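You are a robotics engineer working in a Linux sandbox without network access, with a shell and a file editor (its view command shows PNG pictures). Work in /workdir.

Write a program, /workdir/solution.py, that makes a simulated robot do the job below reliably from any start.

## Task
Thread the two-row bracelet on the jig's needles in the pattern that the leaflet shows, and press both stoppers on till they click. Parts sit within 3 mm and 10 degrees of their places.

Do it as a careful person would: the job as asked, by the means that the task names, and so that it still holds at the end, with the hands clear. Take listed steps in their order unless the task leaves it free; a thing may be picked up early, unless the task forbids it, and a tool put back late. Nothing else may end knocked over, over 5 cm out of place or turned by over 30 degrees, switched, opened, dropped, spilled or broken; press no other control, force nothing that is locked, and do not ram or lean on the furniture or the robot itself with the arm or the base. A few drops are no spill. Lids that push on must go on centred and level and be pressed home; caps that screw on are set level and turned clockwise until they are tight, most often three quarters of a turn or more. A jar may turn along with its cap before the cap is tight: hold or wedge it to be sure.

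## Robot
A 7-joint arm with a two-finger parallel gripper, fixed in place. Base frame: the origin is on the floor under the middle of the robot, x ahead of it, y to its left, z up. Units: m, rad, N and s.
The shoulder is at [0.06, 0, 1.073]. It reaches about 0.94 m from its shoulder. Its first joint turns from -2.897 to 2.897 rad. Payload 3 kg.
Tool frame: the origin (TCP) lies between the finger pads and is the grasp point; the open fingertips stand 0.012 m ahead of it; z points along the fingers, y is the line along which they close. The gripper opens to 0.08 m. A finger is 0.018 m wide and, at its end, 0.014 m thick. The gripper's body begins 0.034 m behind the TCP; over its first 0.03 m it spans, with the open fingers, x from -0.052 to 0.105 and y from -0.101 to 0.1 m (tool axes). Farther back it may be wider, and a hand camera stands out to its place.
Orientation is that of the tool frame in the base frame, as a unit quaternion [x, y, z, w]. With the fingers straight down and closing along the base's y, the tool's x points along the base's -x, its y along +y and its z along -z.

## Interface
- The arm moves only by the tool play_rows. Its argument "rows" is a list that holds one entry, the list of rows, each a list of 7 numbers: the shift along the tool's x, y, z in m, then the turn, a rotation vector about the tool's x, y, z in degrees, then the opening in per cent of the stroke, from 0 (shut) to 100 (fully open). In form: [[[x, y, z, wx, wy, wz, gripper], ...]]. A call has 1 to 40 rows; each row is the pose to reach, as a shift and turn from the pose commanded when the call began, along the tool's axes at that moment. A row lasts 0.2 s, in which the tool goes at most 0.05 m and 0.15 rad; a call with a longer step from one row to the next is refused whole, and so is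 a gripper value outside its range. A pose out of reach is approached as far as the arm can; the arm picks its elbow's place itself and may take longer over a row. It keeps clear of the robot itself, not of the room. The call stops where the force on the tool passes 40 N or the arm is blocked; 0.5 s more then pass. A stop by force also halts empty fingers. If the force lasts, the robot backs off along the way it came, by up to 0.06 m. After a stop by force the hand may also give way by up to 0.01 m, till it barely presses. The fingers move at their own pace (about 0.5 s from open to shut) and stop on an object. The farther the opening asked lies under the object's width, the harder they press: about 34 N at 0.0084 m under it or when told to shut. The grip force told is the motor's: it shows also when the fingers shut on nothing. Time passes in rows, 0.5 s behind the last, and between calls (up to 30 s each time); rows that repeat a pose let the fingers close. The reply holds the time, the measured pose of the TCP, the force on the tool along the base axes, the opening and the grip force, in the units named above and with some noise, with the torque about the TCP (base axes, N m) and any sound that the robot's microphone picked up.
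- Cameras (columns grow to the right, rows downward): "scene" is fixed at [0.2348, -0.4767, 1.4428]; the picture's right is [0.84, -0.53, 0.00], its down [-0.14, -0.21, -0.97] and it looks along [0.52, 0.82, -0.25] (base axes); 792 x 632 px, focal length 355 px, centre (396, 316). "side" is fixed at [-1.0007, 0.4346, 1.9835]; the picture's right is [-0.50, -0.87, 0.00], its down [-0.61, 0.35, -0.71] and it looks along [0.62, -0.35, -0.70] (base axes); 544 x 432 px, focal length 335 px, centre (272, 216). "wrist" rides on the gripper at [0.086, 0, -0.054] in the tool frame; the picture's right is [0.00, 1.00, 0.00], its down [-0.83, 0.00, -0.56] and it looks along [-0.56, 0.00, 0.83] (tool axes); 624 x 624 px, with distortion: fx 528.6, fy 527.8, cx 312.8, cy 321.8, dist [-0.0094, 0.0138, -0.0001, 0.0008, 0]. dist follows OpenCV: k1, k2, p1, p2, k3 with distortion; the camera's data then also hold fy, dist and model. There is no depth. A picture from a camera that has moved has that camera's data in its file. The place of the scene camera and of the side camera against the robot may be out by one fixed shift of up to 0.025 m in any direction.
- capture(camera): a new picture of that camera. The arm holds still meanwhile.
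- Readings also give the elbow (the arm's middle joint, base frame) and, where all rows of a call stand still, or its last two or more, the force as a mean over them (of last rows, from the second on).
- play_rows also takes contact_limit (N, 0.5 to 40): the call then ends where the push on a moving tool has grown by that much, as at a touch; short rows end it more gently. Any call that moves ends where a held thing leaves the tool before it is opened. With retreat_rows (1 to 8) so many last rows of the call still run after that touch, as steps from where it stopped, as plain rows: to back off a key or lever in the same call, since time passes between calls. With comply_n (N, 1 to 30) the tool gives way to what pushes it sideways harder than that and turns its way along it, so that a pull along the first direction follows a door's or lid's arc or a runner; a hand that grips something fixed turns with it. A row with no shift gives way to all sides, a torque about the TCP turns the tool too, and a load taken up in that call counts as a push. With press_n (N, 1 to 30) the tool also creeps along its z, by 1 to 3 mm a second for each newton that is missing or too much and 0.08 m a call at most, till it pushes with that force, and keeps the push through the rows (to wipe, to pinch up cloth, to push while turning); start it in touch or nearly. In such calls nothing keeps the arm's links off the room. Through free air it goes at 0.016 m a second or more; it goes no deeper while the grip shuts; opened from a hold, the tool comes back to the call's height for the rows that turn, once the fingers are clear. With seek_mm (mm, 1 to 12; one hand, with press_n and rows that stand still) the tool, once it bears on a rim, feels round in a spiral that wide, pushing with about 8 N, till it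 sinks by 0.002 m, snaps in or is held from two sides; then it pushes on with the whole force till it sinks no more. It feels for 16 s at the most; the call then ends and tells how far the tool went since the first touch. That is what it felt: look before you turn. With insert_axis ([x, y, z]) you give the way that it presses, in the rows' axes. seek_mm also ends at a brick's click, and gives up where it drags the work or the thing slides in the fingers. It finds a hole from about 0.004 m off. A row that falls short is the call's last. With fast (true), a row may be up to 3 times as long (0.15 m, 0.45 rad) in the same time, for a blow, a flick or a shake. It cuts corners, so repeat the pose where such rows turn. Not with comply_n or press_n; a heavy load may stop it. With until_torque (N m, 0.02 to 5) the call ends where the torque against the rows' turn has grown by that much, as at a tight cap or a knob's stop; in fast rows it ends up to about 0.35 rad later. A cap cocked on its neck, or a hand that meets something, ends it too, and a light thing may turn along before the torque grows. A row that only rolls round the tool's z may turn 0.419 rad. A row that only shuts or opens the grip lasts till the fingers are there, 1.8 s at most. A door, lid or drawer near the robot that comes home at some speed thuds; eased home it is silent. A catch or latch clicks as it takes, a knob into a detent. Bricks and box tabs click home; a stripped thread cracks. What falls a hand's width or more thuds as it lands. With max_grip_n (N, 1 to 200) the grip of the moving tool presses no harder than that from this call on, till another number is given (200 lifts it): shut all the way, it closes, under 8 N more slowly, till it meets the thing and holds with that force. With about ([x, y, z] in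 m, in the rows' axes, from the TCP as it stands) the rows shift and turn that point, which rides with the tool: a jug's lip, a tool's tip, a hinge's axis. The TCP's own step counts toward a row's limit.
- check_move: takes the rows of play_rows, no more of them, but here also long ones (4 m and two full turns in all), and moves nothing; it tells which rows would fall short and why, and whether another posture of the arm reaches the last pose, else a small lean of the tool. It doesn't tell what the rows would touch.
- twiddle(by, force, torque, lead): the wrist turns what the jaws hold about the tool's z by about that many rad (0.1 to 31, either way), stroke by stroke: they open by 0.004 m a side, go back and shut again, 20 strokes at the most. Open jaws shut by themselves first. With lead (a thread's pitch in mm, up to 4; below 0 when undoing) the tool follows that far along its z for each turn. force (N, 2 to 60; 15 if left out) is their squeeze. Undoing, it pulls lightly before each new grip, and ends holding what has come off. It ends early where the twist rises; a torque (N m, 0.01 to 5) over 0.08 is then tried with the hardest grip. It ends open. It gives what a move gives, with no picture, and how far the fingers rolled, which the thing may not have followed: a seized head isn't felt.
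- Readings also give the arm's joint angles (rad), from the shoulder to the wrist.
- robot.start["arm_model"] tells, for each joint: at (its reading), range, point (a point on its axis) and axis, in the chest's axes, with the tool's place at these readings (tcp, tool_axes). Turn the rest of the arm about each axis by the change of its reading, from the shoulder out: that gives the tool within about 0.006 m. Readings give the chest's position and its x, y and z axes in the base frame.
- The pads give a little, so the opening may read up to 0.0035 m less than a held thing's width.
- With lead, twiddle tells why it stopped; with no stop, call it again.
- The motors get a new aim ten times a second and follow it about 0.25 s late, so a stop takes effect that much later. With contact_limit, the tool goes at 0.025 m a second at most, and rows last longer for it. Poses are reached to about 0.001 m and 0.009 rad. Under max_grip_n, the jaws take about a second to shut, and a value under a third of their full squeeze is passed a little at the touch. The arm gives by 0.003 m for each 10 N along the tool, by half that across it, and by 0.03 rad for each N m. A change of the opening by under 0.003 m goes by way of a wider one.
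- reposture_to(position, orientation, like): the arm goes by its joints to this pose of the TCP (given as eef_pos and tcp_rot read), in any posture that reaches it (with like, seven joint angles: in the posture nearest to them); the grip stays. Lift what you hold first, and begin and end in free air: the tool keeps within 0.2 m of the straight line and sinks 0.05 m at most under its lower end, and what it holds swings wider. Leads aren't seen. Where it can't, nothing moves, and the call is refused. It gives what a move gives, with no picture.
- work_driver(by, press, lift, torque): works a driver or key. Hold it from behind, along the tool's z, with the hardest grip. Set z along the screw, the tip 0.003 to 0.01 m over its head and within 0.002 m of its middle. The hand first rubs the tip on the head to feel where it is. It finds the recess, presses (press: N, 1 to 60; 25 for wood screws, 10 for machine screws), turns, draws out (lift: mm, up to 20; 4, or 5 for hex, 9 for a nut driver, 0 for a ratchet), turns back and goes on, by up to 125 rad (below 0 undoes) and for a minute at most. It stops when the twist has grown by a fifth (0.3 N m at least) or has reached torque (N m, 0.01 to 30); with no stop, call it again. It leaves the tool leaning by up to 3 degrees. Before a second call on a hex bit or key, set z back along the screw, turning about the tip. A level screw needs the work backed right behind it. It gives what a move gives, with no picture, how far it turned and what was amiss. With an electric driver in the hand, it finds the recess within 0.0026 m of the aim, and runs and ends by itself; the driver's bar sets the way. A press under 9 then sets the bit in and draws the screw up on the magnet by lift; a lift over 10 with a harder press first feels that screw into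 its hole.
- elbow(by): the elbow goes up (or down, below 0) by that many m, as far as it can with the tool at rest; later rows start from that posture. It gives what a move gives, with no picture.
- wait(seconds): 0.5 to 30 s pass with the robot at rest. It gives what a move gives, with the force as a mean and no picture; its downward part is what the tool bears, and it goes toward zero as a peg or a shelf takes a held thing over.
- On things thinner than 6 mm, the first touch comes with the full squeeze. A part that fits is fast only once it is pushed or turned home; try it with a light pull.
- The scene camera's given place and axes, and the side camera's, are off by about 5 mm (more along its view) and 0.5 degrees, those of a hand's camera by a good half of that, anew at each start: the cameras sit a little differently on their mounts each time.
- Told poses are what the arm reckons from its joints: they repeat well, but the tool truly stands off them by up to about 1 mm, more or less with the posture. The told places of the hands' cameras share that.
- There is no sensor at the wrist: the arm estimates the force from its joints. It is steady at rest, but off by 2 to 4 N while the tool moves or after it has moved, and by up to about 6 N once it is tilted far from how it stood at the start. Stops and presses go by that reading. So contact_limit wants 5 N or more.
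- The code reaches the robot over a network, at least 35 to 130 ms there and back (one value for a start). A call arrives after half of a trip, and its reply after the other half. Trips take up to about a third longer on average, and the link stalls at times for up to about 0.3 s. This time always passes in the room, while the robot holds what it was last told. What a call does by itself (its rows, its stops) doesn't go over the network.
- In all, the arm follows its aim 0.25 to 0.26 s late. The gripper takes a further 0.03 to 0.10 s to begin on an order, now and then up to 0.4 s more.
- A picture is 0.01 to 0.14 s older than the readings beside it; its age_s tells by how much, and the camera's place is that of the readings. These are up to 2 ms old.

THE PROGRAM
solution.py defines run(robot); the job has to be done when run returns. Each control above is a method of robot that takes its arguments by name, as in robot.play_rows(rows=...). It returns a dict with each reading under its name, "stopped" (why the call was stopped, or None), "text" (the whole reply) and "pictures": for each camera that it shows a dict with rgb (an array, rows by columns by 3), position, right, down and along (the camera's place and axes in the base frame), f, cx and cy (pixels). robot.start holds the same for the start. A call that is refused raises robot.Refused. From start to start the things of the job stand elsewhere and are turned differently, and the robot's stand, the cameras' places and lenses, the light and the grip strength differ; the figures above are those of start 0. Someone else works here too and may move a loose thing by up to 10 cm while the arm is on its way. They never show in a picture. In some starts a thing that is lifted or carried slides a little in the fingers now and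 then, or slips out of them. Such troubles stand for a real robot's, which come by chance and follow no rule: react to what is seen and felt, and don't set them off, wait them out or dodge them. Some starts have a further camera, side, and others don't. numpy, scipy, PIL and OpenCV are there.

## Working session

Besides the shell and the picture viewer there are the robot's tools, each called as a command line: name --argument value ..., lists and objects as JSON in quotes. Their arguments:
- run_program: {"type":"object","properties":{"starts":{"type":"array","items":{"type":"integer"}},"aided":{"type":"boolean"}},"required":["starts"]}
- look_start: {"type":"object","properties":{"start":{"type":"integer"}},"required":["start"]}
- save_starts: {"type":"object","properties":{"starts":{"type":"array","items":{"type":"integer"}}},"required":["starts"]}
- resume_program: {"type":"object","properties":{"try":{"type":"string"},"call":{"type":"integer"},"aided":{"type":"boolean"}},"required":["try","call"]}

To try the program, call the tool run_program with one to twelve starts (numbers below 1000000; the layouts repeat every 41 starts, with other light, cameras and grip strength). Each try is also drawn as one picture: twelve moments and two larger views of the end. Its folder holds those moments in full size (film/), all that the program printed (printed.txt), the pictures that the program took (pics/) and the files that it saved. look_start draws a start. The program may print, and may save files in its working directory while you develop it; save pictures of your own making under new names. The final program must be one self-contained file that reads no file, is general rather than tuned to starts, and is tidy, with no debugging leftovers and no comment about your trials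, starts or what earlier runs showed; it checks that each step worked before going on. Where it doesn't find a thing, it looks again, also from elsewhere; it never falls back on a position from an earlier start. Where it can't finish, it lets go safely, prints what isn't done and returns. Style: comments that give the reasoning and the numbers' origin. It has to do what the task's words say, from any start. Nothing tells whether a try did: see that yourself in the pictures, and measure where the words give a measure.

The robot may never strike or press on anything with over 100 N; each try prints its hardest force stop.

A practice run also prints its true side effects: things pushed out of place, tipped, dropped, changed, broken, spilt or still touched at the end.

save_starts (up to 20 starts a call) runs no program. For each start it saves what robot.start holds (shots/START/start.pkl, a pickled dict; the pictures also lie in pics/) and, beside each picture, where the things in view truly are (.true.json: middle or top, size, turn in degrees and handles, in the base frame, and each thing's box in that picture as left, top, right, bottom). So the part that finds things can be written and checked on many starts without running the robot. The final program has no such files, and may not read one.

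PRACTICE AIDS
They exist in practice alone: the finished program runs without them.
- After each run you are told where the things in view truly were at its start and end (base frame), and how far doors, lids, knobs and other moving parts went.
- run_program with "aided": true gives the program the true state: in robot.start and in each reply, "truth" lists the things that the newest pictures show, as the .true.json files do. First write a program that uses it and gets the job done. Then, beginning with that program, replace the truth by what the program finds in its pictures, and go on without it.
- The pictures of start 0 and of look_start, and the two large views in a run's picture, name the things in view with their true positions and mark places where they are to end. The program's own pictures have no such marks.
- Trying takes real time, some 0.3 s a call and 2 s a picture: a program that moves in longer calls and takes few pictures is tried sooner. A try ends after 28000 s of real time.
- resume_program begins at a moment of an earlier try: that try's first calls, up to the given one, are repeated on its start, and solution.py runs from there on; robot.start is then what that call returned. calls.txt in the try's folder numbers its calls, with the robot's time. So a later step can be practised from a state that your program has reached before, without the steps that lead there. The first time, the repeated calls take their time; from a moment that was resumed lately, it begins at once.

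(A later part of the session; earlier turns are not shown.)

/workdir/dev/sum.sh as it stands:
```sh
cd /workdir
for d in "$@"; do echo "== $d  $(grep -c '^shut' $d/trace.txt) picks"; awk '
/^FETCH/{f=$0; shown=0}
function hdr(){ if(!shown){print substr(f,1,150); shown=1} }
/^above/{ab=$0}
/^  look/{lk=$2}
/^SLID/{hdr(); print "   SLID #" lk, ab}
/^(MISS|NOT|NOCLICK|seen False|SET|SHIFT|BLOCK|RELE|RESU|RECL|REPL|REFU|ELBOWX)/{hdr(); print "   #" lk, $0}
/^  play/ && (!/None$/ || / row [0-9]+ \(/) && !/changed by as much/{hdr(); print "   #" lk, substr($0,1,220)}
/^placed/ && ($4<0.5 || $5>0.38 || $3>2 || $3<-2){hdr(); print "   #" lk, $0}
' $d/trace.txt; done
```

run_program --starts '[41,49]' --aided true

```text
start 41: the program ran to its end; ended at 777 s after 537 calls; force stops 0; side effects: none; picture: runs/029_start41/film.png
truly, at the start (base frame, m): end bar middle [0.589, 0.428, 0.749], turned 36.0 degrees; teal barrel bead middle [0.111, 0.634, 0.747], turned -12.0 degrees; cream barrel bead middle [0.192, 0.573, 0.747], turned -25.0 degrees; spacer bar middle [0.436, 0.403, 0.744], turned -2.0 degrees; cream barrel bead middle [0.35, 0.439, 0.747], turned 113.0 degrees; orange barrel bead middle [0.3, 0.473, 0.747], turned 50.0 degrees; spacer bar middle [0.692, 0.423, 0.744], turned 126.0 degrees; orange barrel bead middle [0.121, 0.72, 0.751], turned 61.0 degrees; teal barrel bead middle [0.237, 0.485, 0.747], turned 159.0 degrees; teal barrel bead middle [0.261, 0.775, 0.751], turned 16.0 degrees; orange barrel bead middle [0.255, 0.442, 0.747], turned -72.0 degrees; spacer bar middle [0.609, 0.358, 0.748], turned 60.0 degrees; orange barrel bead middle [0.124, 0.586, 0.747], turned 59.0 degrees; cream barrel bead middle [0.293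, 0.839, 0.747], turned -49.0 degrees; spacer bar middle [0.549, 0.149, 0.744], turned -131.0 degrees; cream barrel bead middle [0.359, 0.785, 0.747], turned 26.0 degrees
truly, at the end (base frame, m): end bar middle [0.406, 0.506, 0.896], turned -45.0 degrees; teal barrel bead middle [0.399, 0.513, 0.777], turned -12.0 degrees; cream barrel bead middle [0.413, 0.498, 0.777], turned -95.0 degrees; spacer bar middle [0.407, 0.506, 0.872], turned -45.0 degrees; cream barrel bead middle [0.413, 0.498, 0.861], turned 118.0 degrees; orange barrel bead middle [0.413, 0.499, 0.838], turned 24.0 degrees; spacer bar middle [0.406, 0.505, 0.849], turned 137.0 degrees; orange barrel bead middle [0.398, 0.512, 0.861], turned -5.0 degrees; teal barrel bead middle [0.413, 0.499, 0.823], turned 158.0 degrees; teal barrel bead middle [0.413, 0.499, 0.883], turned -73.0 degrees; orange barrel bead middle [0.413, 0.499, 0.8], turned -66.0 degrees; spacer bar middle [0.406, 0.507, 0.789], turned 135.0 degrees; orange barrel bead middle [0.399, 0.513, 0.823], turned 62.0 degrees; cream barrel bead middle [0.399, 0.513, 0.883], turned 12.0 degrees; spacer bar middle [0.406, 0.506, 0.811], turned -45.0 degrees; cream barrel bead middle [0.398, 0.512, 0.8], turned -82.0 degrees
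Not done: test

start 49: the program ran to its end; ended at 847 s after 587 calls; force stops 0; side effects: none; picture: runs/029_start49/film.png
truly, at the start (base frame, m): end bar middle [0.523, 0.388, 0.745], turned -152.0 degrees; teal barrel bead middle [-0.001, 0.487, 0.747], turned -82.0 degrees; cream barrel bead middle [0.006, 0.63, 0.751], turned -130.0 degrees; spacer bar middle [0.208, 0.397, 0.744], turned 133.0 degrees; cream barrel bead middle [0.248, 0.327, 0.747], turned -125.0 degrees; orange barrel bead middle [0.173, 0.476, 0.747], turned 162.0 degrees; spacer bar middle [0.147, 0.33, 0.744], turned 179.0 degrees; orange barrel bead middle [0.089, 0.42, 0.747], turned 40.0 degrees; teal barrel bead middle [0.043, 0.841, 0.747], turned 178.0 degrees; teal barrel bead middle [0.203, 0.284, 0.747], turned -90.0 degrees; orange barrel bead middle [0.206, 0.662, 0.747], turned 124.0 degrees; spacer bar middle [0.478, 0.216, 0.748], turned -10.0 degrees; orange barrel bead middle [0.077, 0.501, 0.751], turned 88.0 degrees; cream barrel bead middle [-0.112, 0.709, 0.747], turned 39.0 degrees; spacer bar middle [0.504, 0.159, 0.748], turned 165.0 degrees; cream barrel bead middle [0.144, 0.394, 0.747], turned 40.0 degrees
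truly, at the end (base frame, m): end bar middle [0.255, 0.456, 0.896], turned 135.0 degrees; teal barrel bead middle [0.248, 0.463, 0.777], turned -81.0 degrees; cream barrel bead middle [0.263, 0.449, 0.777], turned -129.0 degrees; spacer bar middle [0.256, 0.456, 0.872], turned 134.0 degrees; cream barrel bead middle [0.262, 0.448, 0.861], turned -118.0 degrees; orange barrel bead middle [0.262, 0.448, 0.838], turned 167.0 degrees; spacer bar middle [0.256, 0.455, 0.849], turned 135.0 degrees; orange barrel bead middle [0.262, 0.449, 0.8], turned 39.0 degrees; teal barrel bead middle [0.263, 0.449, 0.883], turned -132.0 degrees; teal barrel bead middle [0.262, 0.449, 0.823], turned -90.0 degrees; orange barrel bead middle [0.249, 0.462, 0.823], turned -172.0 degrees; spacer bar middle [0.256, 0.455, 0.789], turned -45.0 degrees; orange barrel bead middle [0.249, 0.463, 0.861], turned 154.0 degrees; cream barrel bead middle [0.248, 0.463, 0.8], turned 39.0 degrees; spacer bar middle [0.256, 0.456, 0.811], turned 135.0 degrees; cream barrel bead middle [0.248, 0.463, 0.883], turned 10.0 degrees
Not done: test
```

```bash
cd /workdir && sh dev/sum.sh runs/029_* | cut -c1-170; grep -B16 -m1 RECLICK runs/029_start41/trace.txt | cut -c1-140; python - <<'E'
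import pickle
for s in (41,49):
    L=pickle.load(open(f'/workdir/runs/029_start{s}/log.pkl','rb'))
    print({(t['name'],tuple(t['centre']),t['tilt']) for _,r in L[-4:] for t in r.get('truth') or [] if 'stopper' in t['name']})
E
```

```text
== runs/029_start41  21 picks
FETCH cream [-86.39  -7.56   7.43] yaw=-75 pitch=0 skew=0 w=17 aside=0.0 lift=0 slack=6.0 gap=14.7 body=24 reach=119 cost=0.4
   #29 BLOCK gone [-0.   -0.6   0.89] 0.04
FETCH cream [-86.41  -7.09   7.43] yaw=-85 pitch=0 skew=0 w=17 aside=0.0 lift=0 slack=6.0 gap=11.7 body=24 reach=108 cost=0.4
   #40 seen False [-86.41  -7.09   7.43] 0.89 0.96 True
FETCH spacer [-51.55 -92.93   4.  ] yaw=-47 pitch=0 skew=0 w=39 aside=0.0 lift=0 slack=6.0 gap=22.3 body=29 reach=156 cost=1.8
   #95 SHIFT cream [156.38 315.15   7.43] [-27.5  -47.63   0.  ]
FETCH teal [ 88.24 293.66  11.43] yaw=90 pitch=16 skew=0 w=17 aside=3.0 lift=0 slack=6.0 gap=4.2 body=23 reach=36 cost=2.5
   #107 SHIFT end [  75.12 -183.83    9.  ] [-25.98 -15.     0.  ]
   #109 seen False [  52.95 -197.45    9.  ] 0.93 0.97 True
FETCH stopper [ -55.46 -318.08   11.  ] yaw=0 pitch=0 skew=0 w=14 aside=0.0 lift=0 slack=6.0 gap=6.8 body=42 reach=94 cost=0.1
   #118 NOCLICK
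   #119 placed stopper 2.6 0.96 0.03
   #119 RECLICK 1
FETCH stopper [  36.17 -149.57    7.  ] yaw=-5 pitch=0 skew=0 w=14 aside=4.5 lift=0 slack=6.0 gap=4.4 body=18 reach=117 cost=1.6
   #123 MISS 0.0 -0.3
   #124 NOCLICK
   #125 placed stopper 2.7 0.93 0.03
   #125 RECLICK 1
FETCH blue [ 58.44 282.88  11.43] yaw=0 pitch=0 skew=0 w=17 aside=0.0 lift=0 slack=6.0 gap=9.5 body=31 reach=25 cost=0.0
   #128 SET DOWN blue [   1.41 -278.39   16.71] 0.0
== runs/029_start49  22 picks
FETCH spacer [ -11.13 -326.58    8.  ] yaw=35 pitch=0 skew=0 w=12 aside=0.0 lift=0 slack=6.0 gap=17.7 body=36 reach=62 cost=0.2
   SLID #36 above [ 0.  -0.   1.6] 0.4
FETCH spacer [-165.93  -13.18    4.  ] yaw=44 pitch=0 skew=0 w=12 aside=0.0 lift=0 slack=6.0 gap=20.7 body=28 reach=42 cost=0.3
   SLID #76 above [0.   0.01 1.38] 0.7
FETCH cream [-122.67   34.37    7.43] yaw=30 pitch=0 skew=0 w=17 aside=0.0 lift=0 slack=6.0 gap=957.4 body=25 reach=104 cost=0.2
   #97 placed cream -1.0 0.49 0.02
FETCH stopper [-138.64 -203.58    7.  ] yaw=5 pitch=0 skew=0 w=14 aside=0.0 lift=0 slack=6.0 gap=4.9 body=34 reach=23 cost=0.2
   #111   play 3 [247.7 462.3 920.5] [  0.5   0.7 -10. ] [1.7, -1.8, 0.0] 0.0126 652.1  row 1 (row 1: joint 1 at its end (1 is at the shoulder); short by 0.004 m and 0.0 
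   #111   play 3 [247.7 462.3 920.5] [ 1.1  0.1 -7.4] [1.0, -1.7, -0.3] 0.0126 654.0  row 2 (row 2: joint 1 at its end (1 is at the shoulder); short by 0.004 m and 0.0 ra
   #111   play 3 [247.7 462.3 920.5] [ 1.6  0.1 -6.5] [0.2, 0.3, -0.5] 0.0126 656.1  row 2 (row 2: joint 1 at its end (1 is at the shoulder); short by 0.003 m and 0.0 rad
   #111 MISS 0.0 0.9
   #112   play 3 [247.7 462.3 920.5] [ 1.1 -0.4 -7.1] [0.1, -0.3, -0.1] 0.0126 660.1  row 2 (row 2: joint 1 at its end (1 is at the shoulder); short by 0.004 m and 0.0 ra
   #112   play 3 [247.7 462.3 920.5] [ 1.8 -0.7 -6.9] [0.5, -0.7, -0.2] 0.0126 662.1  row 2 (row 2: joint 1 at its end (1 is at the shoulder); short by 0.003 m and 0.0 ra
   #112   play 3 [247.7 462.3 920.5] [ 2.1 -0.4 -6.1] [0.3, -0.7, 0.1] 0.0126 664.1  row 2 (row 2: joint 1 at its end (1 is at the shoulder); short by 0.003 m and 0.0 rad
   #112 MISS 0.0 1.3
   #113   play 3 [246.7 463.3 920.5] [  2.2  -0.8 -10. ] [-0.3, -0.6, 0.4] 0.0126 669.4  row 2 (row 2: joint 1 at its end (1 is at the shoulder); short by 0.004 m and 0.0
   #113   play 3 [246.7 463.3 920.5] [ 2.1 -0.7 -9.2] [1.9, -1.4, 0.0] 0.0126 671.3  row 1 (row 1: joint 1 at its end (1 is at the shoulder); short by 0.003 m and 0.017 r
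   #113   play 3 [246.7 463.3 920.5] [ 2.5 -0.7 -9.1] [0.6, -1.8, -0.6] 0.0126 673.1  row 1 (row 1: joint 1 at its end (1 is at the shoulder); short by 0.003 m and 0.0 ra
   #113 MISS 1.5 -1.7
   #114 MISS -1.5 -0.3
   #114 SET DOWN stopper [   0.05 -320.34   20.2 ] 0.0
   #116   play 7 [ 245.1  544.3 1044.3] [  -2.4 -190.6   -0.8] [0.1, -1.2, -0.5] 0.0796 698.1  row 2 (row 2: joint 1 at its end (1 is at the shoulder); short by 0.04 m an
   #116   play 7 [ 245.1  544.3 1044.3] [  -1.1 -189.5   -1.5] [1.1, -1.4, -2.3] 0.0796 700.1  row 2 (row 2: joint 1 at its end (1 is at the shoulder); short by 0.037 m a
   #116   play 7 [ 245.1  544.3 1044.3] [  -2.1 -190.2   -0.4] [1.0, -0.8, -2.3] 0.0796 702.1  row 2 (row 2: joint 1 at its end (1 is at the shoulder); short by 0.037 m a
   #117   play 12 [ 111.2  679.  1044.3] [  -2.6 -378.9   -0.6] [1.5, -0.7, -2.1] 0.0796 704.4  row 2 (row 2: joint 1 at its end (1 is at the shoulder); short by 0.037 m 
   #117   play 12 [ 111.2  679.  1044.3] [  -1.7 -377.7   -1.3] [0.4, -0.9, -2.1] 0.0796 706.4  row 2 (row 2: joint 1 at its end (1 is at the shoulder); short by 0.036 m 
   #117   play 12 [ 111.2  679.  1044.3] [  -2.4 -376.1   -1.2] [1.3, -2.6, -0.5] 0.0796 708.3  row 2 (row 2: joint 1 at its end (1 is at the shoulder); short by 0.035 m 
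   #118   play 17 [-112.   725.1 1028.7] [-123.  -549.8  -15.4] [0.5, -1.1, -1.5] 0.0796 710.7  row 2 (row 2: joint 1 at its end (1 is at the shoulder); short by 0.021 m 
   #118   play 17 [-112.   725.1 1028.7] [-127.3 -558.5  -15.9] [0.7, -1.6, -1.7] 0.0796 712.6  row 2 (row 2: joint 1 at its end (1 is at the shoulder); short by 0.031 m 
   #118   play 17 [-112.   725.1 1028.7] [-126.9 -558.3  -16.1] [0.1, -1.1, -0.2] 0.0796 714.6  row 2 (row 2: joint 1 at its end (1 is at the shoulder); short by 0.031 m 
FETCH stopper [  -0.44 -318.97   11.  ] yaw=0 pitch=0 skew=0 w=14 aside=0.0 lift=0 slack=6.0 gap=954.5 body=42 reach=99 cost=0.1
   #125 NOCLICK
   #126 RECLICK 1
FETCH stopper [-148.19 -245.1     7.  ] yaw=0 pitch=0 skew=0 w=14 aside=0.0 lift=0 slack=6.0 gap=17.8 body=38 reach=19 cost=0.4
   #130 NOCLICK
   #131 RECLICK 1
FETCH blue [ 30.78 259.53  11.43] yaw=0 pitch=0 skew=0 w=17 aside=0.0 lift=0 slack=6.0 gap=7.7 body=31 reach=132 cost=0.0
   #134 SET DOWN blue [   0.32 -320.2    18.26] 0.0
  play 3 [400.  512.8 920. ] [-0.6  0.8 -0.2] [-1.4, -3.0, 2.2] 0.0126 689.3   None
NOCLICK
  play 1 [400.  512.8 920. ] [-0.  -0.  -0.3] [0.9, -0.8, 0.9] 0.0224 690.4   None
  play 1 [400.  512.8 955.8] [-0.2 -0.1  0.3] [-0.5, -1.9, -1.0] 0.0224 691.1   None
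  play 15 [397.4 497.  987.2] [ 0.7  0.  -0.4] [-0.4, -0.7, 0.2] 0.0796 695.1   None
  look 119 stopper_front
placed stopper 2.6 0.96 0.03
  play 1 [ 397.   496.9 1012.3] [0.5 0.1 0. ] [0.0, -1.2, -0.5] 0.0796 697.1   None
  play 15 [399.5 512.9 940.9] [0.6 0.3 0. ] [-1.4, -1.1, 1.3] 0.0 701.1   None
  play 5 [399.5 512.9 926.9] [-0.   0.2 -3.4] [-1.4, -1.5, 1.2] 0.0 702.7   stopped in row 5: the force on the tool changed by as much as wa
  play 1 [399.4 512.8 929.3] [-0.1 -0.1 -1. ] [-0.9, -1.4, 2.9] 0.0 703.5   None
  play 1 [399.4 512.8 928.3] [ 0.  -0.1 -1.9] [-1.1, -1.8, 5.3] 0.0 704.3   None
  play 1 [399.4 512.8 927.3] [-0.1 -0.2 -2.8] [-1.4, -2.0, 6.9] 0.0 705.0   None
  play 1 [399.4 512.8 926.3] [-0.1 -0.4 -3.7] [-1.4, -2.5, 8.7] 0.0 705.8   None
  play 1 [399.4 512.8 925.3] [ 0.   0.  -3.8] [-2.7, -4.5, 9.1] 0.0 706.6 snap  None
  play 1 [399.4 512.8 929.1] [ 0.1  0.2 -0.1] [-0.8, -2.0, 1.5] 0.0 707.4   None
RECLICK 1
set()
set()
```

```bash
cd /workdir && ls && wc -l src/*.py && cat dev/mk.sh && cat dev/devhead.py && cat src/a_base.py src/b_arm.py
```

```text
__pycache__
dev
pics
runs
shots
solution.py
src
start0
  196 src/a_base.py
  102 src/b_arm.py
  166 src/c_see.py
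  147 src/d_room.py
   32 src/e_leaf.py
   90 src/f_find.py
  215 src/g_plan.py
  388 src/h_job.py
 1336 total
cd /workdir; cat src/a_base.py dev/devhead.py src/[b-z]_*.py > solution.py; python -m py_compile solution.py
import pickle, sys, time
LOG = []
TRACE = open("trace.txt", "w", buffering=1)
np.set_printoptions(precision=2, suppress=True, linewidth=200)
def trace(*a): print(*a, file=TRACE)
def dump():
    out = []
    for tag, r in LOG:
        r = dict(r); p = dict(r["pictures"]["wrist"]); p["rgb"] = cv2.imencode(".jpg", np.asarray(p["rgb"]), [cv2.IMWRITE_JPEG_QUALITY, 97, cv2.IMWRITE_JPEG_SAMPLING_FACTOR, cv2.IMWRITE_JPEG_SAMPLING_FACTOR_444])[1]
        r["pictures"] = {"wrist": p}; out.append((tag, r))
    pickle.dump(out, open("log.pkl", "wb"))
from functools import cached_property

import cv2
import numpy as np
from scipy import ndimage
from scipy.optimize import least_squares
from scipy.spatial.transform import Rotation

MM = 1e-3
UP = np.array([0.0, 0.0, 1.0])

TABLE_GUESS = 0.74
PLATE = np.array([80, 120, 14]) * MM
BLOCK = np.array([22, 48, 6]) * MM
MARKS = np.array([[-30, 50, 15.4], [-30, -50, 15.4], [30, 50, 15.4], [30, -50, 15.4], [-18, 34, 14.3]]) * MM
STROKE = 80 * MM


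def turn(axis, degrees):
    return Rotation.from_euler(axis, degrees, degrees=True).as_matrix()


def pose(position=(0, 0, 0), rotation=np.eye(3)):
    out = np.eye(4)
    out[:3, :3], out[:3, 3] = rotation, position
    return out


def inverse(frame):
    return pose(-frame[:3, :3].T @ frame[:3, 3], frame[:3, :3].T)


def apply(frame, points):
    return np.asarray(points) @ frame[:3, :3].T + frame[:3, 3]


def small_pose(six):
    return pose(six[:3], Rotation.from_rotvec(six[3:]).as_matrix())


def hand(yaw, pitch=0.0):
    return turn("z", yaw) @ turn("y", 180 + pitch)


def heading(vector):
    return np.degrees(np.arctan2(vector[1], vector[0]))


def wrap(degrees, period=360):
    return (degrees + period / 2) % period - period / 2


class View:
    def __init__(self, picture, fix=np.eye(4)):
        self.rgb = np.asarray(picture["rgb"], np.float32)
        axes = np.array([picture["right"], picture["down"], picture["along"]], float).T
        self.told = pose(picture["position"], Rotation.from_matrix(axes).as_matrix())
        self.frame = self.told @ fix
        self.lens = np.array([[picture["f"], 0, picture["cx"]],
                              [0, picture.get("fy", picture["f"]), picture["cy"]], [0, 0, 1.0]])
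        self.dist = np.array(picture.get("dist", np.zeros(5)), float)
        self.open = np.pad(np.ones(np.subtract(self.rgb.shape[:2], 4), np.float32), 2)

    @cached_property
    def edges(self):
        return edge_field(self.rgb, 1.1, 0.03)

    def cover(self, points, margin):
        local = apply(inverse(self.frame), points)
        if (local[:, 2] > 0.01).any():
            hull = cv2.convexHull(self.pixels(local).astype(np.int32))
            cv2.fillConvexPoly(self.open, hull, 0)
            cv2.polylines(self.open, [hull], True, 0, 2 * margin + 1)

    def free(self, pixels):
        return self.sample(pixels.reshape(-1, *pixels.shape[-2:]), self.open).reshape(pixels.shape[:-1])

    def pixels(self, local):
        depth = np.maximum(local[..., 2], 1e-3)
        x, y = np.clip(local[..., 0] / depth, -1.5, 1.5), np.clip(local[..., 1] / depth, -1.5, 1.5)
        k1, k2, p1, p2, k3 = self.dist
        r2 = x * x + y * y
        gain = 1 + r2 * (k1 + r2 * (k2 + r2 * k3))
        u = x * gain + 2 * p1 * x * y + p2 * (r2 + 2 * x * x)
        v = y * gain + p1 * (r2 + 2 * y * y) + 2 * p2 * x * y
        return np.stack([u * self.lens[0, 0] + self.lens[0, 2], v * self.lens[1, 1] + self.lens[1, 2]], -1)

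    def project(self, points):
        return self.pixels(apply(inverse(self.frame), points))

    def rays(self, pixels):
        flat = cv2.undistortPoints(np.asarray(pixels, float).reshape(-1, 1, 2), self.lens, self.dist)
        return np.c_[flat.reshape(-1, 2), np.ones(len(flat))] @ self.frame[:3, :3].T

    def on_level(self, pixels, height):
        rays, eye = self.rays(pixels), self.frame[:3, 3]
        return eye + rays * ((height - eye[2]) / rays[:, 2:])

    def sample(self, pixels, image=None):
        image = self.rgb if image is None else image
        grid = np.asarray(pixels, np.float32)
        return cv2.remap(image, grid[..., 0], grid[..., 1], cv2.INTER_LINEAR, borderMode=cv2.BORDER_REPLICATE)

    def inside(self, pixels, border=0):
        rows, columns = self.rgb.shape[:2]
        return ((pixels >= border) & (pixels <= np.array([columns, rows]) - 1 - border)).all(-1)

    def flatten(self, frame, xs, ys):
        grid = np.stack([*np.meshgrid(xs, ys, indexing="ij"), np.zeros((len(xs), len(ys)))], -1)
        pixels = self.project(apply(frame, grid))
        return self.sample(pixels), self.inside(pixels)


def jig_template(yaw, step):
    ticks = np.arange(-78 * MM, 78.1 * MM, step / 2)
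    grid = np.stack([*np.meshgrid(ticks, ticks, indexing="ij")], -1) @ turn("z", yaw)[:2, :2]
    image = np.full(grid.shape[:2] + (3,), (185, 175, 150), np.float32)
    image[(abs(grid) < PLATE[:2] / 2).all(-1)] = (85, 55, 42)
    image[(abs(grid) < BLOCK[:2] / 2).all(-1)] = (95, 98, 105)
    for mark, radius in zip(MARKS, (4, 4, 4, 4, 6)):
        image[np.linalg.norm(grid - mark[:2], axis=-1) < radius * MM] = (190, 188, 180)
    return cv2.GaussianBlur(image, (0, 0), 1.5)[::2, ::2]


def tones(rgb):
    log = np.log(rgb + 8)
    return np.dstack([log.mean(-1), 3 * (log[..., 0] - log[..., 1])]).astype(np.float32)


def mark_pixels(view, jig):
    found = np.full((len(MARKS), 2), np.nan)
    ticks = np.arange(-11 * MM, 11.1 * MM, 0.25 * MM)
    for index, mark in enumerate(MARKS):
        radius = (6 if index == 4 else 4) * MM
        patch, seen = view.flatten(jig @ pose(mark), ticks, ticks)
        blue = patch[..., 2]
        ground = np.percentile(blue, 30)
        disc = (np.hypot(*np.meshgrid(ticks, ticks)) < radius + 2 * MM) * 1.0
        disc_in = (np.hypot(*np.meshgrid(ticks, ticks)) < radius) * 1.0
        kernel = disc_in / disc_in.sum() - (disc - disc_in) / (disc - disc_in).sum()
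        score = cv2.filter2D(np.minimum(blue / ground, 2.2), -1, kernel.astype(np.float32), borderType=cv2.BORDER_REPLICATE)
        score[np.hypot(*np.meshgrid(ticks, ticks)) > 6 * MM] = 0
        row, column = np.unravel_index(score.argmax(), score.shape)
        if score.max() < 0.5:
            continue
        near = np.hypot(*np.meshgrid(ticks - ticks[column], ticks - ticks[row])) < radius + 1.5 * MM
        if not seen[near].all():
            continue
        level = (ground + np.percentile(blue[near], 80)) / 2
        points = cv2.findNonZero(((blue > level) & near).astype(np.uint8))
        moments = cv2.moments(cv2.convexHull(points))
        if not 0.6 < moments["m00"] * (0.25 * MM) ** 2 / (np.pi * radius ** 2) < 1.5:
            continue
        centre = ticks[0] + np.array([moments["m01"], moments["m10"]]) / moments["m00"] * 0.25 * MM
        found[index] = view.project(apply(jig, mark + [*centre, 0]))
    return found


def spot_jig(view, table):
    step = 2 * MM
    middle = view.on_level([[312, 260]], table)[0]
    ticks = np.arange(-0.4, 0.4, step)
    flat, seen = view.flatten(pose([*middle[:2], table + PLATE[2]]), ticks, ticks)
    image = tones(cv2.GaussianBlur(flat, (0, 0), 0.7))
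    whole = cv2.erode(seen.astype(np.uint8), np.ones((61, 61), np.uint8))[39:-39, 39:-39]
    yaws = np.arange(0, 360, 5)
    scores = np.array([cv2.matchTemplate(image, tones(jig_template(yaw, step)), cv2.TM_CCOEFF_NORMED) * whole
                       for yaw in yaws])
    top = scores.max(0)
    peaks = np.argwhere((top == ndimage.maximum_filter(top, 25)) & (top > 0.55))
    for row, column in sorted(peaks, key=lambda peak: -top[tuple(peak)])[:4]:
        for yaw in yaws[scores[:, row, column].argmax()] + np.array([0, 180]):
            jig = pose([middle[0] + ticks[row + 39], middle[1] + ticks[column + 39], table], turn("z", yaw))
            marks = mark_pixels(view, jig)
            if np.isfinite(marks[4, 0]) and np.isfinite(marks[:, 0]).sum() >= 4:
                jig, _, miss = fit_jig([(view, marks)], jig, False)
                if miss < 1.5:
                    return jig
    return None


def fit_jig(sightings, jig, with_camera):
    def unpack(x):
        return jig @ pose(x[:3], turn("z", np.degrees(x[3]))), small_pose(x[4:]) if with_camera else None

    def misses(x):
        frame, fix = unpack(x)
        out = []
        for view, marks in sightings:
            camera = view.told @ fix if with_camera else view.frame
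            out.append((view.pixels(apply(inverse(camera) @ frame, MARKS)) - marks)[~np.isnan(marks)])
        prior = [x[4:7] / (4 * MM), x[7:] / 0.008] if with_camera else []
        return np.concatenate(out + [0.4 * np.asarray(p) for p in prior])

    fit = least_squares(misses, np.zeros(10 if with_camera else 4), x_scale=MM, loss="soft_l1", f_scale=0.7)
    return *unpack(fit.x), float(np.sqrt(np.mean(fit.fun ** 2)))


class Arm:
    def __init__(self, robot):
        self.robot, self.reply = robot, robot.start
        self.fix, self.mounts, self.mount = np.eye(4), [], None
        self.aim, self.jaw, self.clicks = self.measured(), STROKE, 0

    def measured(self):
        return pose(self.reply["eef_pos"], Rotation.from_quat(self.reply["tcp_rot"]).as_matrix())

    def look(self, tag="", margin=10):
        self.reply = self.robot.wait(seconds=0.5)
        got = self.robot.capture(camera="wrist")
        view = View(got["pictures"]["wrist"], self.fix)
        if len(self.mounts) < 20:
            self.mounts.append(inverse(self.measured()) @ view.told)
            mounts = np.array(self.mounts)
            self.mount = pose(mounts[:, :3, 3].mean(0), Rotation.from_matrix(mounts[:, :3, :3]).mean().as_matrix())
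        self.aim = view.tool = view.told @ inverse(self.mount)
        for solid in box_corners(fingers(self.reply["opening"])):
            view.cover(apply(view.tool, solid), margin)
        trace("  look", len(LOG), tag)  # DEV
        LOG.append((tag, {**self.reply, **got, "fix": self.fix, "aim": self.aim}))  # DEV
        return view

    def play(self, poses, **options):
        rows = []
        for target in poses:
            step = inverse(self.aim) @ target
            spin = Rotation.from_matrix(step[:3, :3]).as_rotvec(degrees=True)
            rows.append([*map(float, step[:3, 3]), *map(float, spin), float(100 * self.jaw / STROKE)])
        self.reply = self.robot.play_rows(rows=[rows], **options)
        self.clicks += "snap" in str(self.reply.get("heard"))
        off = inverse(poses[-1]) @ self.measured()  # DEV
        trace("  play", len(rows), (poses[-1][:3, 3] * 1e3).round(1), (off[:3, 3] * 1e3).round(1), self.reply["ft_force"], self.reply["opening"], self.reply["clock"], self.reply.get("heard", ""), self.reply.get("out of reach, approached as far as the arm can", ""), self.reply["stopped"])  # DEV
        done = not self.reply["stopped"] and "out of reach" not in self.reply["text"]
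        self.aim = poses[-1] if done else self.measured()
        return done

    def grip(self, jaw):
        self.jaw = min(jaw, STROKE)
        self.play([self.aim])
        return self.reply["opening"]

    def lag(self):
        return np.linalg.norm(self.measured()[:3, 3] - self.aim[:3, 3])

    def raise_elbow(self):
        self.reply = self.robot.elbow(by=0.2)
        trace("ELBOW", self.reply["joint angles"])  # DEV
        self.aim = self.measured()

    def move(self, *targets, stride=0.04, **options):
        path, retries = [], 2
        for target in targets:
            path += between(path[-1] if path else self.aim, target, stride)
        while path:
            turns = Rotation.from_matrix([self.aim[:3, :3].T @ p[:3, :3] for p in path[:40]]).magnitude()
            count = int(np.argmax(turns > 2.9)) if (turns > 2.9).any() else len(turns)
            if self.play(path[:count], **options):
                path = path[count:]
                if self.lag() > 2 * MM and not options and not self.play([self.aim] * 3):
                    return False
            elif self.reply["stopped"] or not retries:
                return False
            else:
                retries -= 1
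                self.raise_elbow()
                nearest = np.argmin([np.linalg.norm((p - self.aim) * [0.1, 0.1, 0.1, 1]) for p in path[:count]])
                path = between(self.aim, path[nearest], stride) + path[nearest + 1:]
        return True

    def untwist(self):
        azimuth = heading(self.aim[:3, 3] - SHOULDER)
        self.raise_elbow()
        try:
            self.reply = self.robot.reposture_to(
                position=self.aim[:3, 3].tolist(), orientation=Rotation.from_matrix(self.aim[:3, :3]).as_quat().tolist(),
                like=[float(np.radians(azimuth)), 0.1, 0.0, 1.9, 0.0, 1.5, 0.0])
        except self.robot.Refused:
            trace("REFUSED reposture")  # DEV
            return
        trace("REPOSTURE", self.reply["joint angles"])  # DEV
        self.aim = self.measured()


def split_yaw(frame):
    quat = Rotation.from_matrix(frame[:3, :3] @ hand(0).T).as_quat()
    yaw = 2 * np.degrees(np.arctan2(quat[2], quat[3]))
    middle = heading(frame[:3, 3]) + 45
    yaw = middle + wrap(yaw - middle)
    return yaw, Rotation.from_matrix(hand(yaw).T @ frame[:3, :3]).as_rotvec()


def between(start, end, stride):
    (yaw0, lean0), (yaw1, lean1) = split_yaw(start), split_yaw(end)
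    angle = np.hypot(np.radians(yaw1 - yaw0), np.linalg.norm(lean1 - lean0))
    count = int(max(1, np.ceil(np.linalg.norm(end[:3, 3] - start[:3, 3]) / stride), np.ceil(angle / 0.125)))
    return [pose(start[:3, 3] + t * (end[:3, 3] - start[:3, 3]),
                 hand(yaw0 + t * (yaw1 - yaw0)) @ Rotation.from_rotvec(lean0 + t * (lean1 - lean0)).as_matrix())
            for t in np.arange(1, count + 1) / count]
```

```bash
cd /workdir && cat src/h_job.py
```

```text
LOOK_HEIGHT = 100 * MM


class Unfinished(Exception):
    pass


def level_axes(tool):
    return np.c_[np.cross(tool[:3, 1], UP), tool[:3, 1], UP]


class Job:
    def __init__(self, robot):
        self.robot, self.arm = robot, Arm(robot)
        self.room, self.held, self.surveys = None, None, 0
        self.middles, self.undone = [], []

    @property
    def yaw(self):
        return heading(self.room.jig[:3, 0])

    def over_jig(self, yaw, pitch=0, back=0.0, height=TRAVEL):
        return pose(apply(self.room.jig, UP * height) + back * hand(self.yaw + yaw)[:, 0], hand(self.yaw + yaw, pitch))

    def sight(self, point, rotation, distance, row):
        ray = rotation @ self.arm.mount[:3, :3] @ [0, row, 1] / np.hypot(row, 1)
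        return pose(apply(self.room.jig, point) - distance * ray - rotation @ self.arm.mount[:3, 3], rotation)

    def travel(self, target, via=()):
        def lifted(frame):
            return raised(frame, max(0, self.room.jig[2, 3] + TRAVEL - frame[2, 3]))

        def inward(frame):
            way = (self.room.jig[:3, 3] - frame[:3, 3]) * [1, 1, 0]
            return shifted(frame, way * min(1, 0.1 / max(np.linalg.norm(way), MM)))

        arm = self.arm
        start, end = lifted(via[-1] if via else arm.aim), lifted(target)
        direct = np.array(between(start, end, 0.02))
        ends_gap = self.room.hand_wall_gap(np.array([start, end])).min()
        cramped = self.room.hand_wall_gap(direct).min() < min(0.03, ends_gap - 2 * MM) or reach_margin(direct).min() < 2 * MM
        if arm.move(*via, start, *([inward(start), inward(end)] if cramped else []), end, target):
            return True
        stuck = "stretched" in arm.reply["text"] and np.linalg.norm(self.room.local(arm.aim[:3, 3])[:2]) > 0.25
        return stuck and arm.move(inward(raised(arm.aim, 0.01)), inward(lifted(arm.aim)), end, target)

    def find_jig(self):
        arm = self.arm
        for radius, pitch in ((0.45, 8), (0.40, 0), (0.5, 16)):
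            for azimuth in (15, 50, -25, -50, 0, 35, 70):
                sweep = np.linspace(heading(arm.aim[:3, 3]), azimuth, 5)[1:]
                arm.move(*[pose(turn("z", a) @ [radius, 0, 1.17], hand(a, pitch)) for a in sweep])
                jig = spot_jig(arm.look(f"search{azimuth}"), TABLE_GUESS)
                if jig is None:
                    continue
                self.room = Room(jig)
                arm.move(self.sight([0, 0, 0], hand(self.yaw, 20), 0.4, -0.1))
                if np.isfinite(mark_pixels(arm.look("confirm"), jig)[:, 0]).sum() >= 4:
                    return
        raise Unfinished("the jig was not found")

    def calibrate(self):
        sightings, mat = [], []
        ring = apply(self.room.jig, rectangle(PLATE + 40 * MM, 0, 4 * MM))
        for stand in ((0, 20, 0, 0.36), (0,), (-60,), (55,), (170,), (125,), (90, -20, 0.08), (90, 25, -0.07, 0.225), (90,)):
            self.travel(self.over_jig(*stand))
            view = self.arm.look(f"cal{stand}")
            sightings.append((view, mark_pixels(view, self.room.jig)))
            mat.append(view.sample(view.project(ring)[None])[0][view.free(view.project(ring)) > 0])
        jig, self.arm.fix, miss = fit_jig(sightings, self.room.jig, True)
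        trace("jig", jig[:3, 3], heading(jig[:3, 0]), miss, [int(np.isfinite(m[:, 0]).sum()) for _, m in sightings])  # DEV
        if miss > 1.5:
            raise Unfinished("the jig's marks do not agree between the views")
        self.room = Room(jig, np.median(np.concatenate(mat), 0))

    def read_pattern(self):
        for pitch, distance in ((-15, 0.45), (-22, 0.47), (-8, 0.45)):
            self.travel(self.sight([0.26, 0, 0.12], hand(self.yaw, pitch), distance, -0.12))
            steps = read_leaflet(self.arm.look("leaf"), self.room.jig)
            if steps is not None:
                return steps
        raise Unfinished("the leaflet could not be read")

    def survey(self):
        room, views = self.room, []
        x, shift = ((-0.015, 0), (0.03, 0.07), (-0.06, -0.07))[self.surveys % 3]
        self.surveys += 1
        self.arm.jaw = STROKE
        for y in np.linspace(-0.38, 0.38, 5) + shift:
            stands = [self.sight([x, y, 0], hand(self.yaw, pitch), 0.39, -0.1) for pitch in (24, 16, 8, 0, -8, -16)]
            fit = (reach_margin(np.array(stands)) > 0.01) & (room.hand_wall_gap(np.array(stands)) > 0.02)
            if fit.any():
                self.travel(stands[fit.argmax()])
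                views.append(self.arm.look(f"sur{y:.2f}"))
        for yaw in (-60, 125) if self.surveys > 1 else ():
            self.travel(self.over_jig(yaw))
            views.append(self.arm.look(f"plate{yaw}"))
        trays = find_trays(views, room.jig, room.white)
        room.trays = trays if len(trays) >= len(room.trays) else room.trays
        for view in views:
            update_parts(view, room)

    def rest(self):
        azimuth = heading(self.room.jig[:3, 3] - SHOULDER)
        return self.travel(pose(SHOULDER * [1, 1, 0] + turn("z", azimuth) @ [0.51, 0, self.room.jig[2, 3] + 0.34], hand(azimuth, 20)))

    def keep_posture(self):
        if abs(self.arm.reply["joint angles"][2]) > 0.9 and self.rest():
            self.arm.untwist()

    def check(self, part, tag=""):
        update_parts(self.arm.look(f"{part.kind}_{tag}", 3), self.room, part)
        trace("seen", part in self.room.parts, self.room.local(part.at) * 1e3, round(part.support, 2), round(part.bore, 2), part.upright)  # DEV
        return part in self.room.parts

    def drag(self, plan):
        arm, part, planned = self.arm, plan.part, plan.part.at.copy()
        arm.jaw = plan.jaw
        if not (self.travel(raised(plan.frame, 70 * MM)) and self.check(part, "drag")) or np.linalg.norm(part.at - planned) > 6 * MM:
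            return
        touch = shifted(plan.frame, part.at - planned)
        if not arm.move(raised(touch, 20 * MM)):
            return
        arm.move(raised(touch, -4 * MM), stride=3 * MM, contact_limit=6)
        if -3.5 * MM < arm.aim[2, 3] - touch[2, 3] < 6 * MM:
            pressed = raised(arm.aim, -1.5 * MM)
            arm.play([pressed])
            arm.move(shifted(pressed, plan.shift), stride=5 * MM, contact_limit=20)
            part.at[:] += 0.85 * (arm.aim[:3, 3] - pressed[:3, 3]) * [1, 1, 0]
            part.failures = 0
        arm.move(raised(arm.aim, 70 * MM))
        self.check(part, "dragged")

    def approach(self, grasp):
        self.arm.jaw = grasp.jaw
        if not (self.travel(raised(grasp.frame, LOOK_HEIGHT)) and self.check(grasp.part, "look")):
            return None
        grasp = plan_grasp(self.room, grasp.part, grasp)
        trace("plan", grasp.info if grasp else "REPLAN")  # DEV
        return grasp

    def straddle(self, grasp):
        arm = self.arm
        arm.jaw = grasp.jaw
        if not arm.move(raised(grasp.frame, 22 * MM)):
            return None
        if not arm.move(*[raised(grasp.frame, height * MM) for height in (4, 2, 1, 0)], stride=6 * MM, contact_limit=8):
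            trace("BLOCK", round((arm.aim[2, 3] - grasp.frame[2, 3]) * 1e3, 1))  # DEV
            if arm.aim[2, 3] - grasp.frame[2, 3] > 2.5 * MM:
                return None
            arm.move(raised(arm.aim, MM))
        if not grasp.part.trusted:
            return grasp.part.copy()
        view = arm.look(f"{grasp.part.kind}_down", 0)
        seen = settle(view, grasp.part.copy(), [0, MM, 1.2 * MM, 0, 0, 0], level_axes(view.tool), doubt=DOUBT)
        there = seen.support > 0.42 and np.linalg.norm(seen.at - grasp.part.at) < 2.2 * MM
        trace("down" if there else "BLOCK gone", (seen.at - grasp.part.at) @ level_axes(view.tool) * 1e3, round(seen.support, 2))  # DEV
        return seen if there else None

    def pick(self, grasp):
        arm, held = self.arm, self.straddle(grasp)
        if held is None:
            return False
        if not -3.5 * MM < arm.grip(0) - grasp.width < 1.5 * MM:
            trace("BLOCK width", arm.reply["opening"])  # DEV
            arm.grip(grasp.jaw)
            return False
        self.room.parts.remove(grasp.part)
        if not grasp.part.trusted:
            self.held = Part(held.kind, inverse(arm.measured()) @ held.frame)
            self.put_down()
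            return False
        view = arm.look(f"{held.kind}_shut", 0)
        axes = level_axes(view.tool)
        held.at[:] += axes[:, 1] * (np.median(self.middles or 0) - axes[:, 1] @ (held.at - view.tool[:3, 3]))
        if held.kind in BARS and grasp.width < 30 * MM:
            held.frame[:3, :3] = turn("z", wrap(heading(axes[:, 0]) - heading(held.frame[:3, 0]), 180)) @ held.frame[:3, :3]
        before = held.at.copy()  # DEV
        if held.kind in BARS:
            settle(view, held, [1.2 * MM, 0.3 * MM, 0, 0, 0, 0.08 * (grasp.width > 30 * MM)], axes)
        else:
            settle(view, held, [0, 0.3 * MM * (held.kind in BEADS), 2 * MM, 0, 0, 0], axes, doubt=DOUBT)
        held.frame = inverse(view.tool) @ held.frame
        if held.kind != "stopper":
            self.middles.append(held.at[1])
        self.held = held
        LOG[-1][1]["held"] = held.frame.copy()  # DEV
        trace("shut", held.at * 1e3, "moved", (apply(view.tool, held.at) - before) @ axes * 1e3, round(held.support, 2), round(held.bore, 2))  # DEV
        return True

    def holding(self):
        if self.held is not None and self.arm.reply["opening"] < 4 * MM:
            trace("RELEASED by itself", self.held.kind)  # DEV
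            self.room.toppled.add(self.held.kind)
            self.held = None
        return self.held is not None

    def release(self):
        self.arm.grip(self.arm.reply["opening"] + 10 * MM)
        self.held = None

    def put_down(self):
        arm, held = self.arm, self.held
        plan = plan_rest(self.room, held)
        trace("SET DOWN", held.kind, self.room.local(plan.frame[:3, 3]) * 1e3, round(plan.cost, 1))  # DEV
        above = raised(plan.frame, 15 * MM)
        way = low_way(self.room, arm.aim, [above]) if arm.aim[2, 3] < self.room.jig[2, 3] + CARRY else []
        if not (arm.move(*way, above) if way else self.travel(above)) and self.holding():
            self.travel(above)
        if not self.holding():
            return
        arm.move(raised(arm.aim, plan.frame[2, 3] - arm.aim[2, 3] - 3 * MM), stride=4 * MM, contact_limit=6)
        arm.move(raised(arm.aim, 0.7 * MM))
        spot = apply(arm.aim, held.at)
        self.release()
        arm.move(raised(arm.aim, 40 * MM))
        self.room.toppled.add(held.kind)
        spot[2] = self.room.floor(spot) + held.size[2] / 2
        self.room.parts.append(Part(held.kind, pose(spot, turn("z", heading((arm.aim @ held.frame)[:3, 0]) * (held.kind in BARS)))))

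    def choose(self, kind, prefer_grasp):
        parts = [part for part in self.room.parts if part.kind == kind]
        plans = list(filter(None, (plan_grasp(self.room, part) for part in parts)))
        for plan in plans:
            plan.cost += 3 * plan.part.failures
        if all(plan.cost > AWKWARD for plan in plans) and not (plans and prefer_grasp):
            plans += filter(None, (plan_drag(self.room, part) for part in parts))
        return min(plans, key=lambda plan: plan.cost, default=None)

    def fetch(self, kind):
        for search in range(6):
            if search > 1:
                self.room.toppled.add(kind)
            if search:
                trace("RESURVEY", kind)  # DEV
                self.survey()
            for attempt in range(5):
                self.keep_posture()
                plan = self.choose(kind, attempt == 3)
                if plan is None:
                    break
                plan.part.failures += 1
                if plan.shift is not None:
                    trace("SHIFT", kind, self.room.local(plan.part.at) * 1e3, plan.shift @ self.room.jig[:3, :3] * 1e3)  # DEV
                    self.drag(plan)
                    continue
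                trace("FETCH", kind, self.room.local(plan.part.at) * 1e3, plan.info)  # DEV
                plan = self.approach(plan)
                if plan and self.pick(plan):
                    return
        raise Unfinished(f"no {kind} could be picked up")

    def follow_slide(self):
        held = self.held
        view = self.arm.look(f"{held.kind}_above", 0)
        LOG[-1][1]["held"] = held.frame.copy()  # DEV
        spread = [0, 0, 2.5 * MM, 0, 0.04 * (held.kind in BARS), 0]
        now = inverse(view.tool) @ settle(view, Part(held.kind, view.tool @ held.frame), spread, level_axes(view.tool), doubt=DOUBT).frame
        swing = Rotation.from_matrix(now[:3, :3] @ held.frame[:3, :3].T).magnitude()
        trace("above", (now[:3, 3] - held.at) * 1e3, round(np.degrees(swing), 1))  # DEV
        if np.linalg.norm(now[:3, 3] - held.at) > 1.3 * MM or swing > 0.06:
            trace("SLID")  # DEV
            held.frame = now
        return view

    def enter(self, y):
        arm, room, held = self.arm, self.room, self.held
        depth = min(THREAD_DEPTH, NEEDLE_TIP - room.stack - 2.5 * MM)
        for attempt, shift in enumerate(np.array([0, 0, 1.5, -1.5]) * MM):
            hover = raised(threading_pose(room, held, y), 8 * MM)
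            nearby = np.linalg.norm(arm.aim[:3, 3] - hover[:3, 3]) < 0.02 and arm.aim[2, 3] > hover[2, 3] - 4 * MM
            via = plan_carry(room, arm.aim, hover) if attempt == 0 else []
            trace("carry", room.local(via[-1][:3, 3]) * 1e3 if via else None)  # DEV
            arrived = nearby or self.travel(hover, via)
            if not self.holding():
                return False
            if not arrived:
                continue
            self.follow_slide()
            level = threading_pose(room, held, y)
            level = shifted(level, shift * level_axes(level)[:, 0])
            if not arm.move(raised(level, 3 * MM)):
                continue
            arm.move(raised(level, -depth), stride=4 * MM, contact_limit=8)
            if level[2, 3] - arm.aim[2, 3] > 4.5 * MM:
                return True
            trace("MISS", round(shift * 1e3, 1), round((level[2, 3] - arm.aim[2, 3]) * 1e3, 1))  # DEV
            arm.move(raised(level, 8 * MM))
        return False

    def press(self, start, reach):
        arm, clicks = self.arm, self.arm.clicks
        for depth in np.arange(MM, reach, MM):
            if not arm.play([raised(start, -depth)]) or arm.clicks > clicks or arm.reply["ft_force"][2] > 28:
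                break
        arm.play([raised(arm.aim, max(0, arm.measured()[2, 3] - arm.aim[2, 3]))])

    def press_from_above(self, y):
        arm, room = self.arm, self.room
        top = apply(room.jig, [0, y, room.stack + SIZE["stopper"][2] + MM])
        touch = pose(top + UP * TIP_AHEAD, hand(self.yaw + 90))
        arm.move(raised(arm.aim, 25 * MM))
        arm.jaw = 0
        if self.travel(raised(touch, 12 * MM)):
            arm.move(raised(touch, -2 * MM), stride=3 * MM, contact_limit=6)
            self.press(arm.aim, 11 * MM)

    def thread(self, y):
        arm, kind, clicks = self.arm, self.held.kind, self.arm.clicks
        entered = self.enter(y)
        if self.holding() and not entered:
            self.put_down()
            return False
        if self.holding():
            if kind == "stopper" and arm.clicks == clicks:
                self.press(arm.aim, 13 * MM)
                trace("CLICK" if arm.clicks > clicks else "NOCLICK")  # DEV
            self.release()
        elif np.linalg.norm(self.room.local(arm.aim[:3, 3])[:2]) > 0.05:
            return False
        if not self.in_place(kind, y) and (kind != "stopper" or arm.clicks == clicks):
            trace("NOT PLACED")  # DEV
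            self.room.toppled.add(kind)
            return False
        for _ in range(2):
            if kind == "stopper" and arm.clicks == clicks:
                self.press_from_above(y)
                trace("RECLICK", arm.clicks - clicks)  # DEV
        if kind == "stopper" and arm.clicks == clicks:
            self.undone.append("a stopper is on its needle but did not click")
        return True

    def in_place(self, kind, y):
        room = self.room
        self.arm.move(raised(self.arm.aim, max(0, room.jig[2, 3] + TRAVEL - self.arm.aim[2, 3])))
        self.arm.jaw = STROKE
        for yaw, pitch in ((0, -15), (30, 0), (-30, -5)):
            distance = 0.16 + 0.8 * (STACK_TOP - room.stack)
            self.travel(self.sight([0, 0, room.stack], hand(self.yaw + yaw, pitch), distance, -0.1))
            view = self.arm.look(f"{kind}_front")
            part = Part(kind, room.jig @ pose([0, y, room.stack + SIZE.get(kind, BEAD_SIZE)[2] / 2], turn("z", 90)))
            LOG[-1][1]["part"] = part.frame.copy()  # DEV
            height, part.holes = part.at[2], []
            settle(view, part, [0, 0.5 * MM, 1.2 * MM, 0, 0, 0], room.jig[:3, :3], doubt=DOUBT)
            colour = tint(shade(view, part), room.white)
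            gap = colour_gap(colour, COLOURS[kind])
            trace("placed", kind, round((part.at[2] - height) * 1e3, 1), round(part.support, 2), round(gap, 2))  # DEV
            if part.support > 0.38 and (gap < 0.45 or nearest_colour(colour, COLOURS) == kind) and abs(part.at[2] - height) < 3.5 * MM:
                return True
        return False

    def build(self):
        self.find_jig()
        self.calibrate()
        steps = self.read_pattern()
        self.survey()
        LOG[0][1].update(jig=self.room.jig, white=self.room.white, trays=self.room.trays)  # DEV
        for left, right in steps:
            for kind, y in [(left, 0.0)] if left in BARS else [(left, PITCH / 2), (right, -PITCH / 2)]:
                for _ in range(6):
                    self.fetch(kind)
                    if self.thread(y):
                        break
                    self.survey()
                else:
                    raise Unfinished(f"a {kind} would not go on")
            self.room.stack += SIZE.get(left, BEAD_SIZE)[2]

    def withdraw(self):
        if self.room is not None:
            if self.holding():
                self.put_down()
            self.rest()


def run(robot):
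    job = Job(robot)
    try:
        try:
            job.build()
        except (Unfinished, robot.Refused) as reason:
            job.undone.append(str(reason))
        job.withdraw()
        print("Not done: " + "; ".join(job.undone) if job.undone else "The bracelet is threaded and both stoppers have clicked.")
    finally:  # DEV
        dump()  # DEV
```

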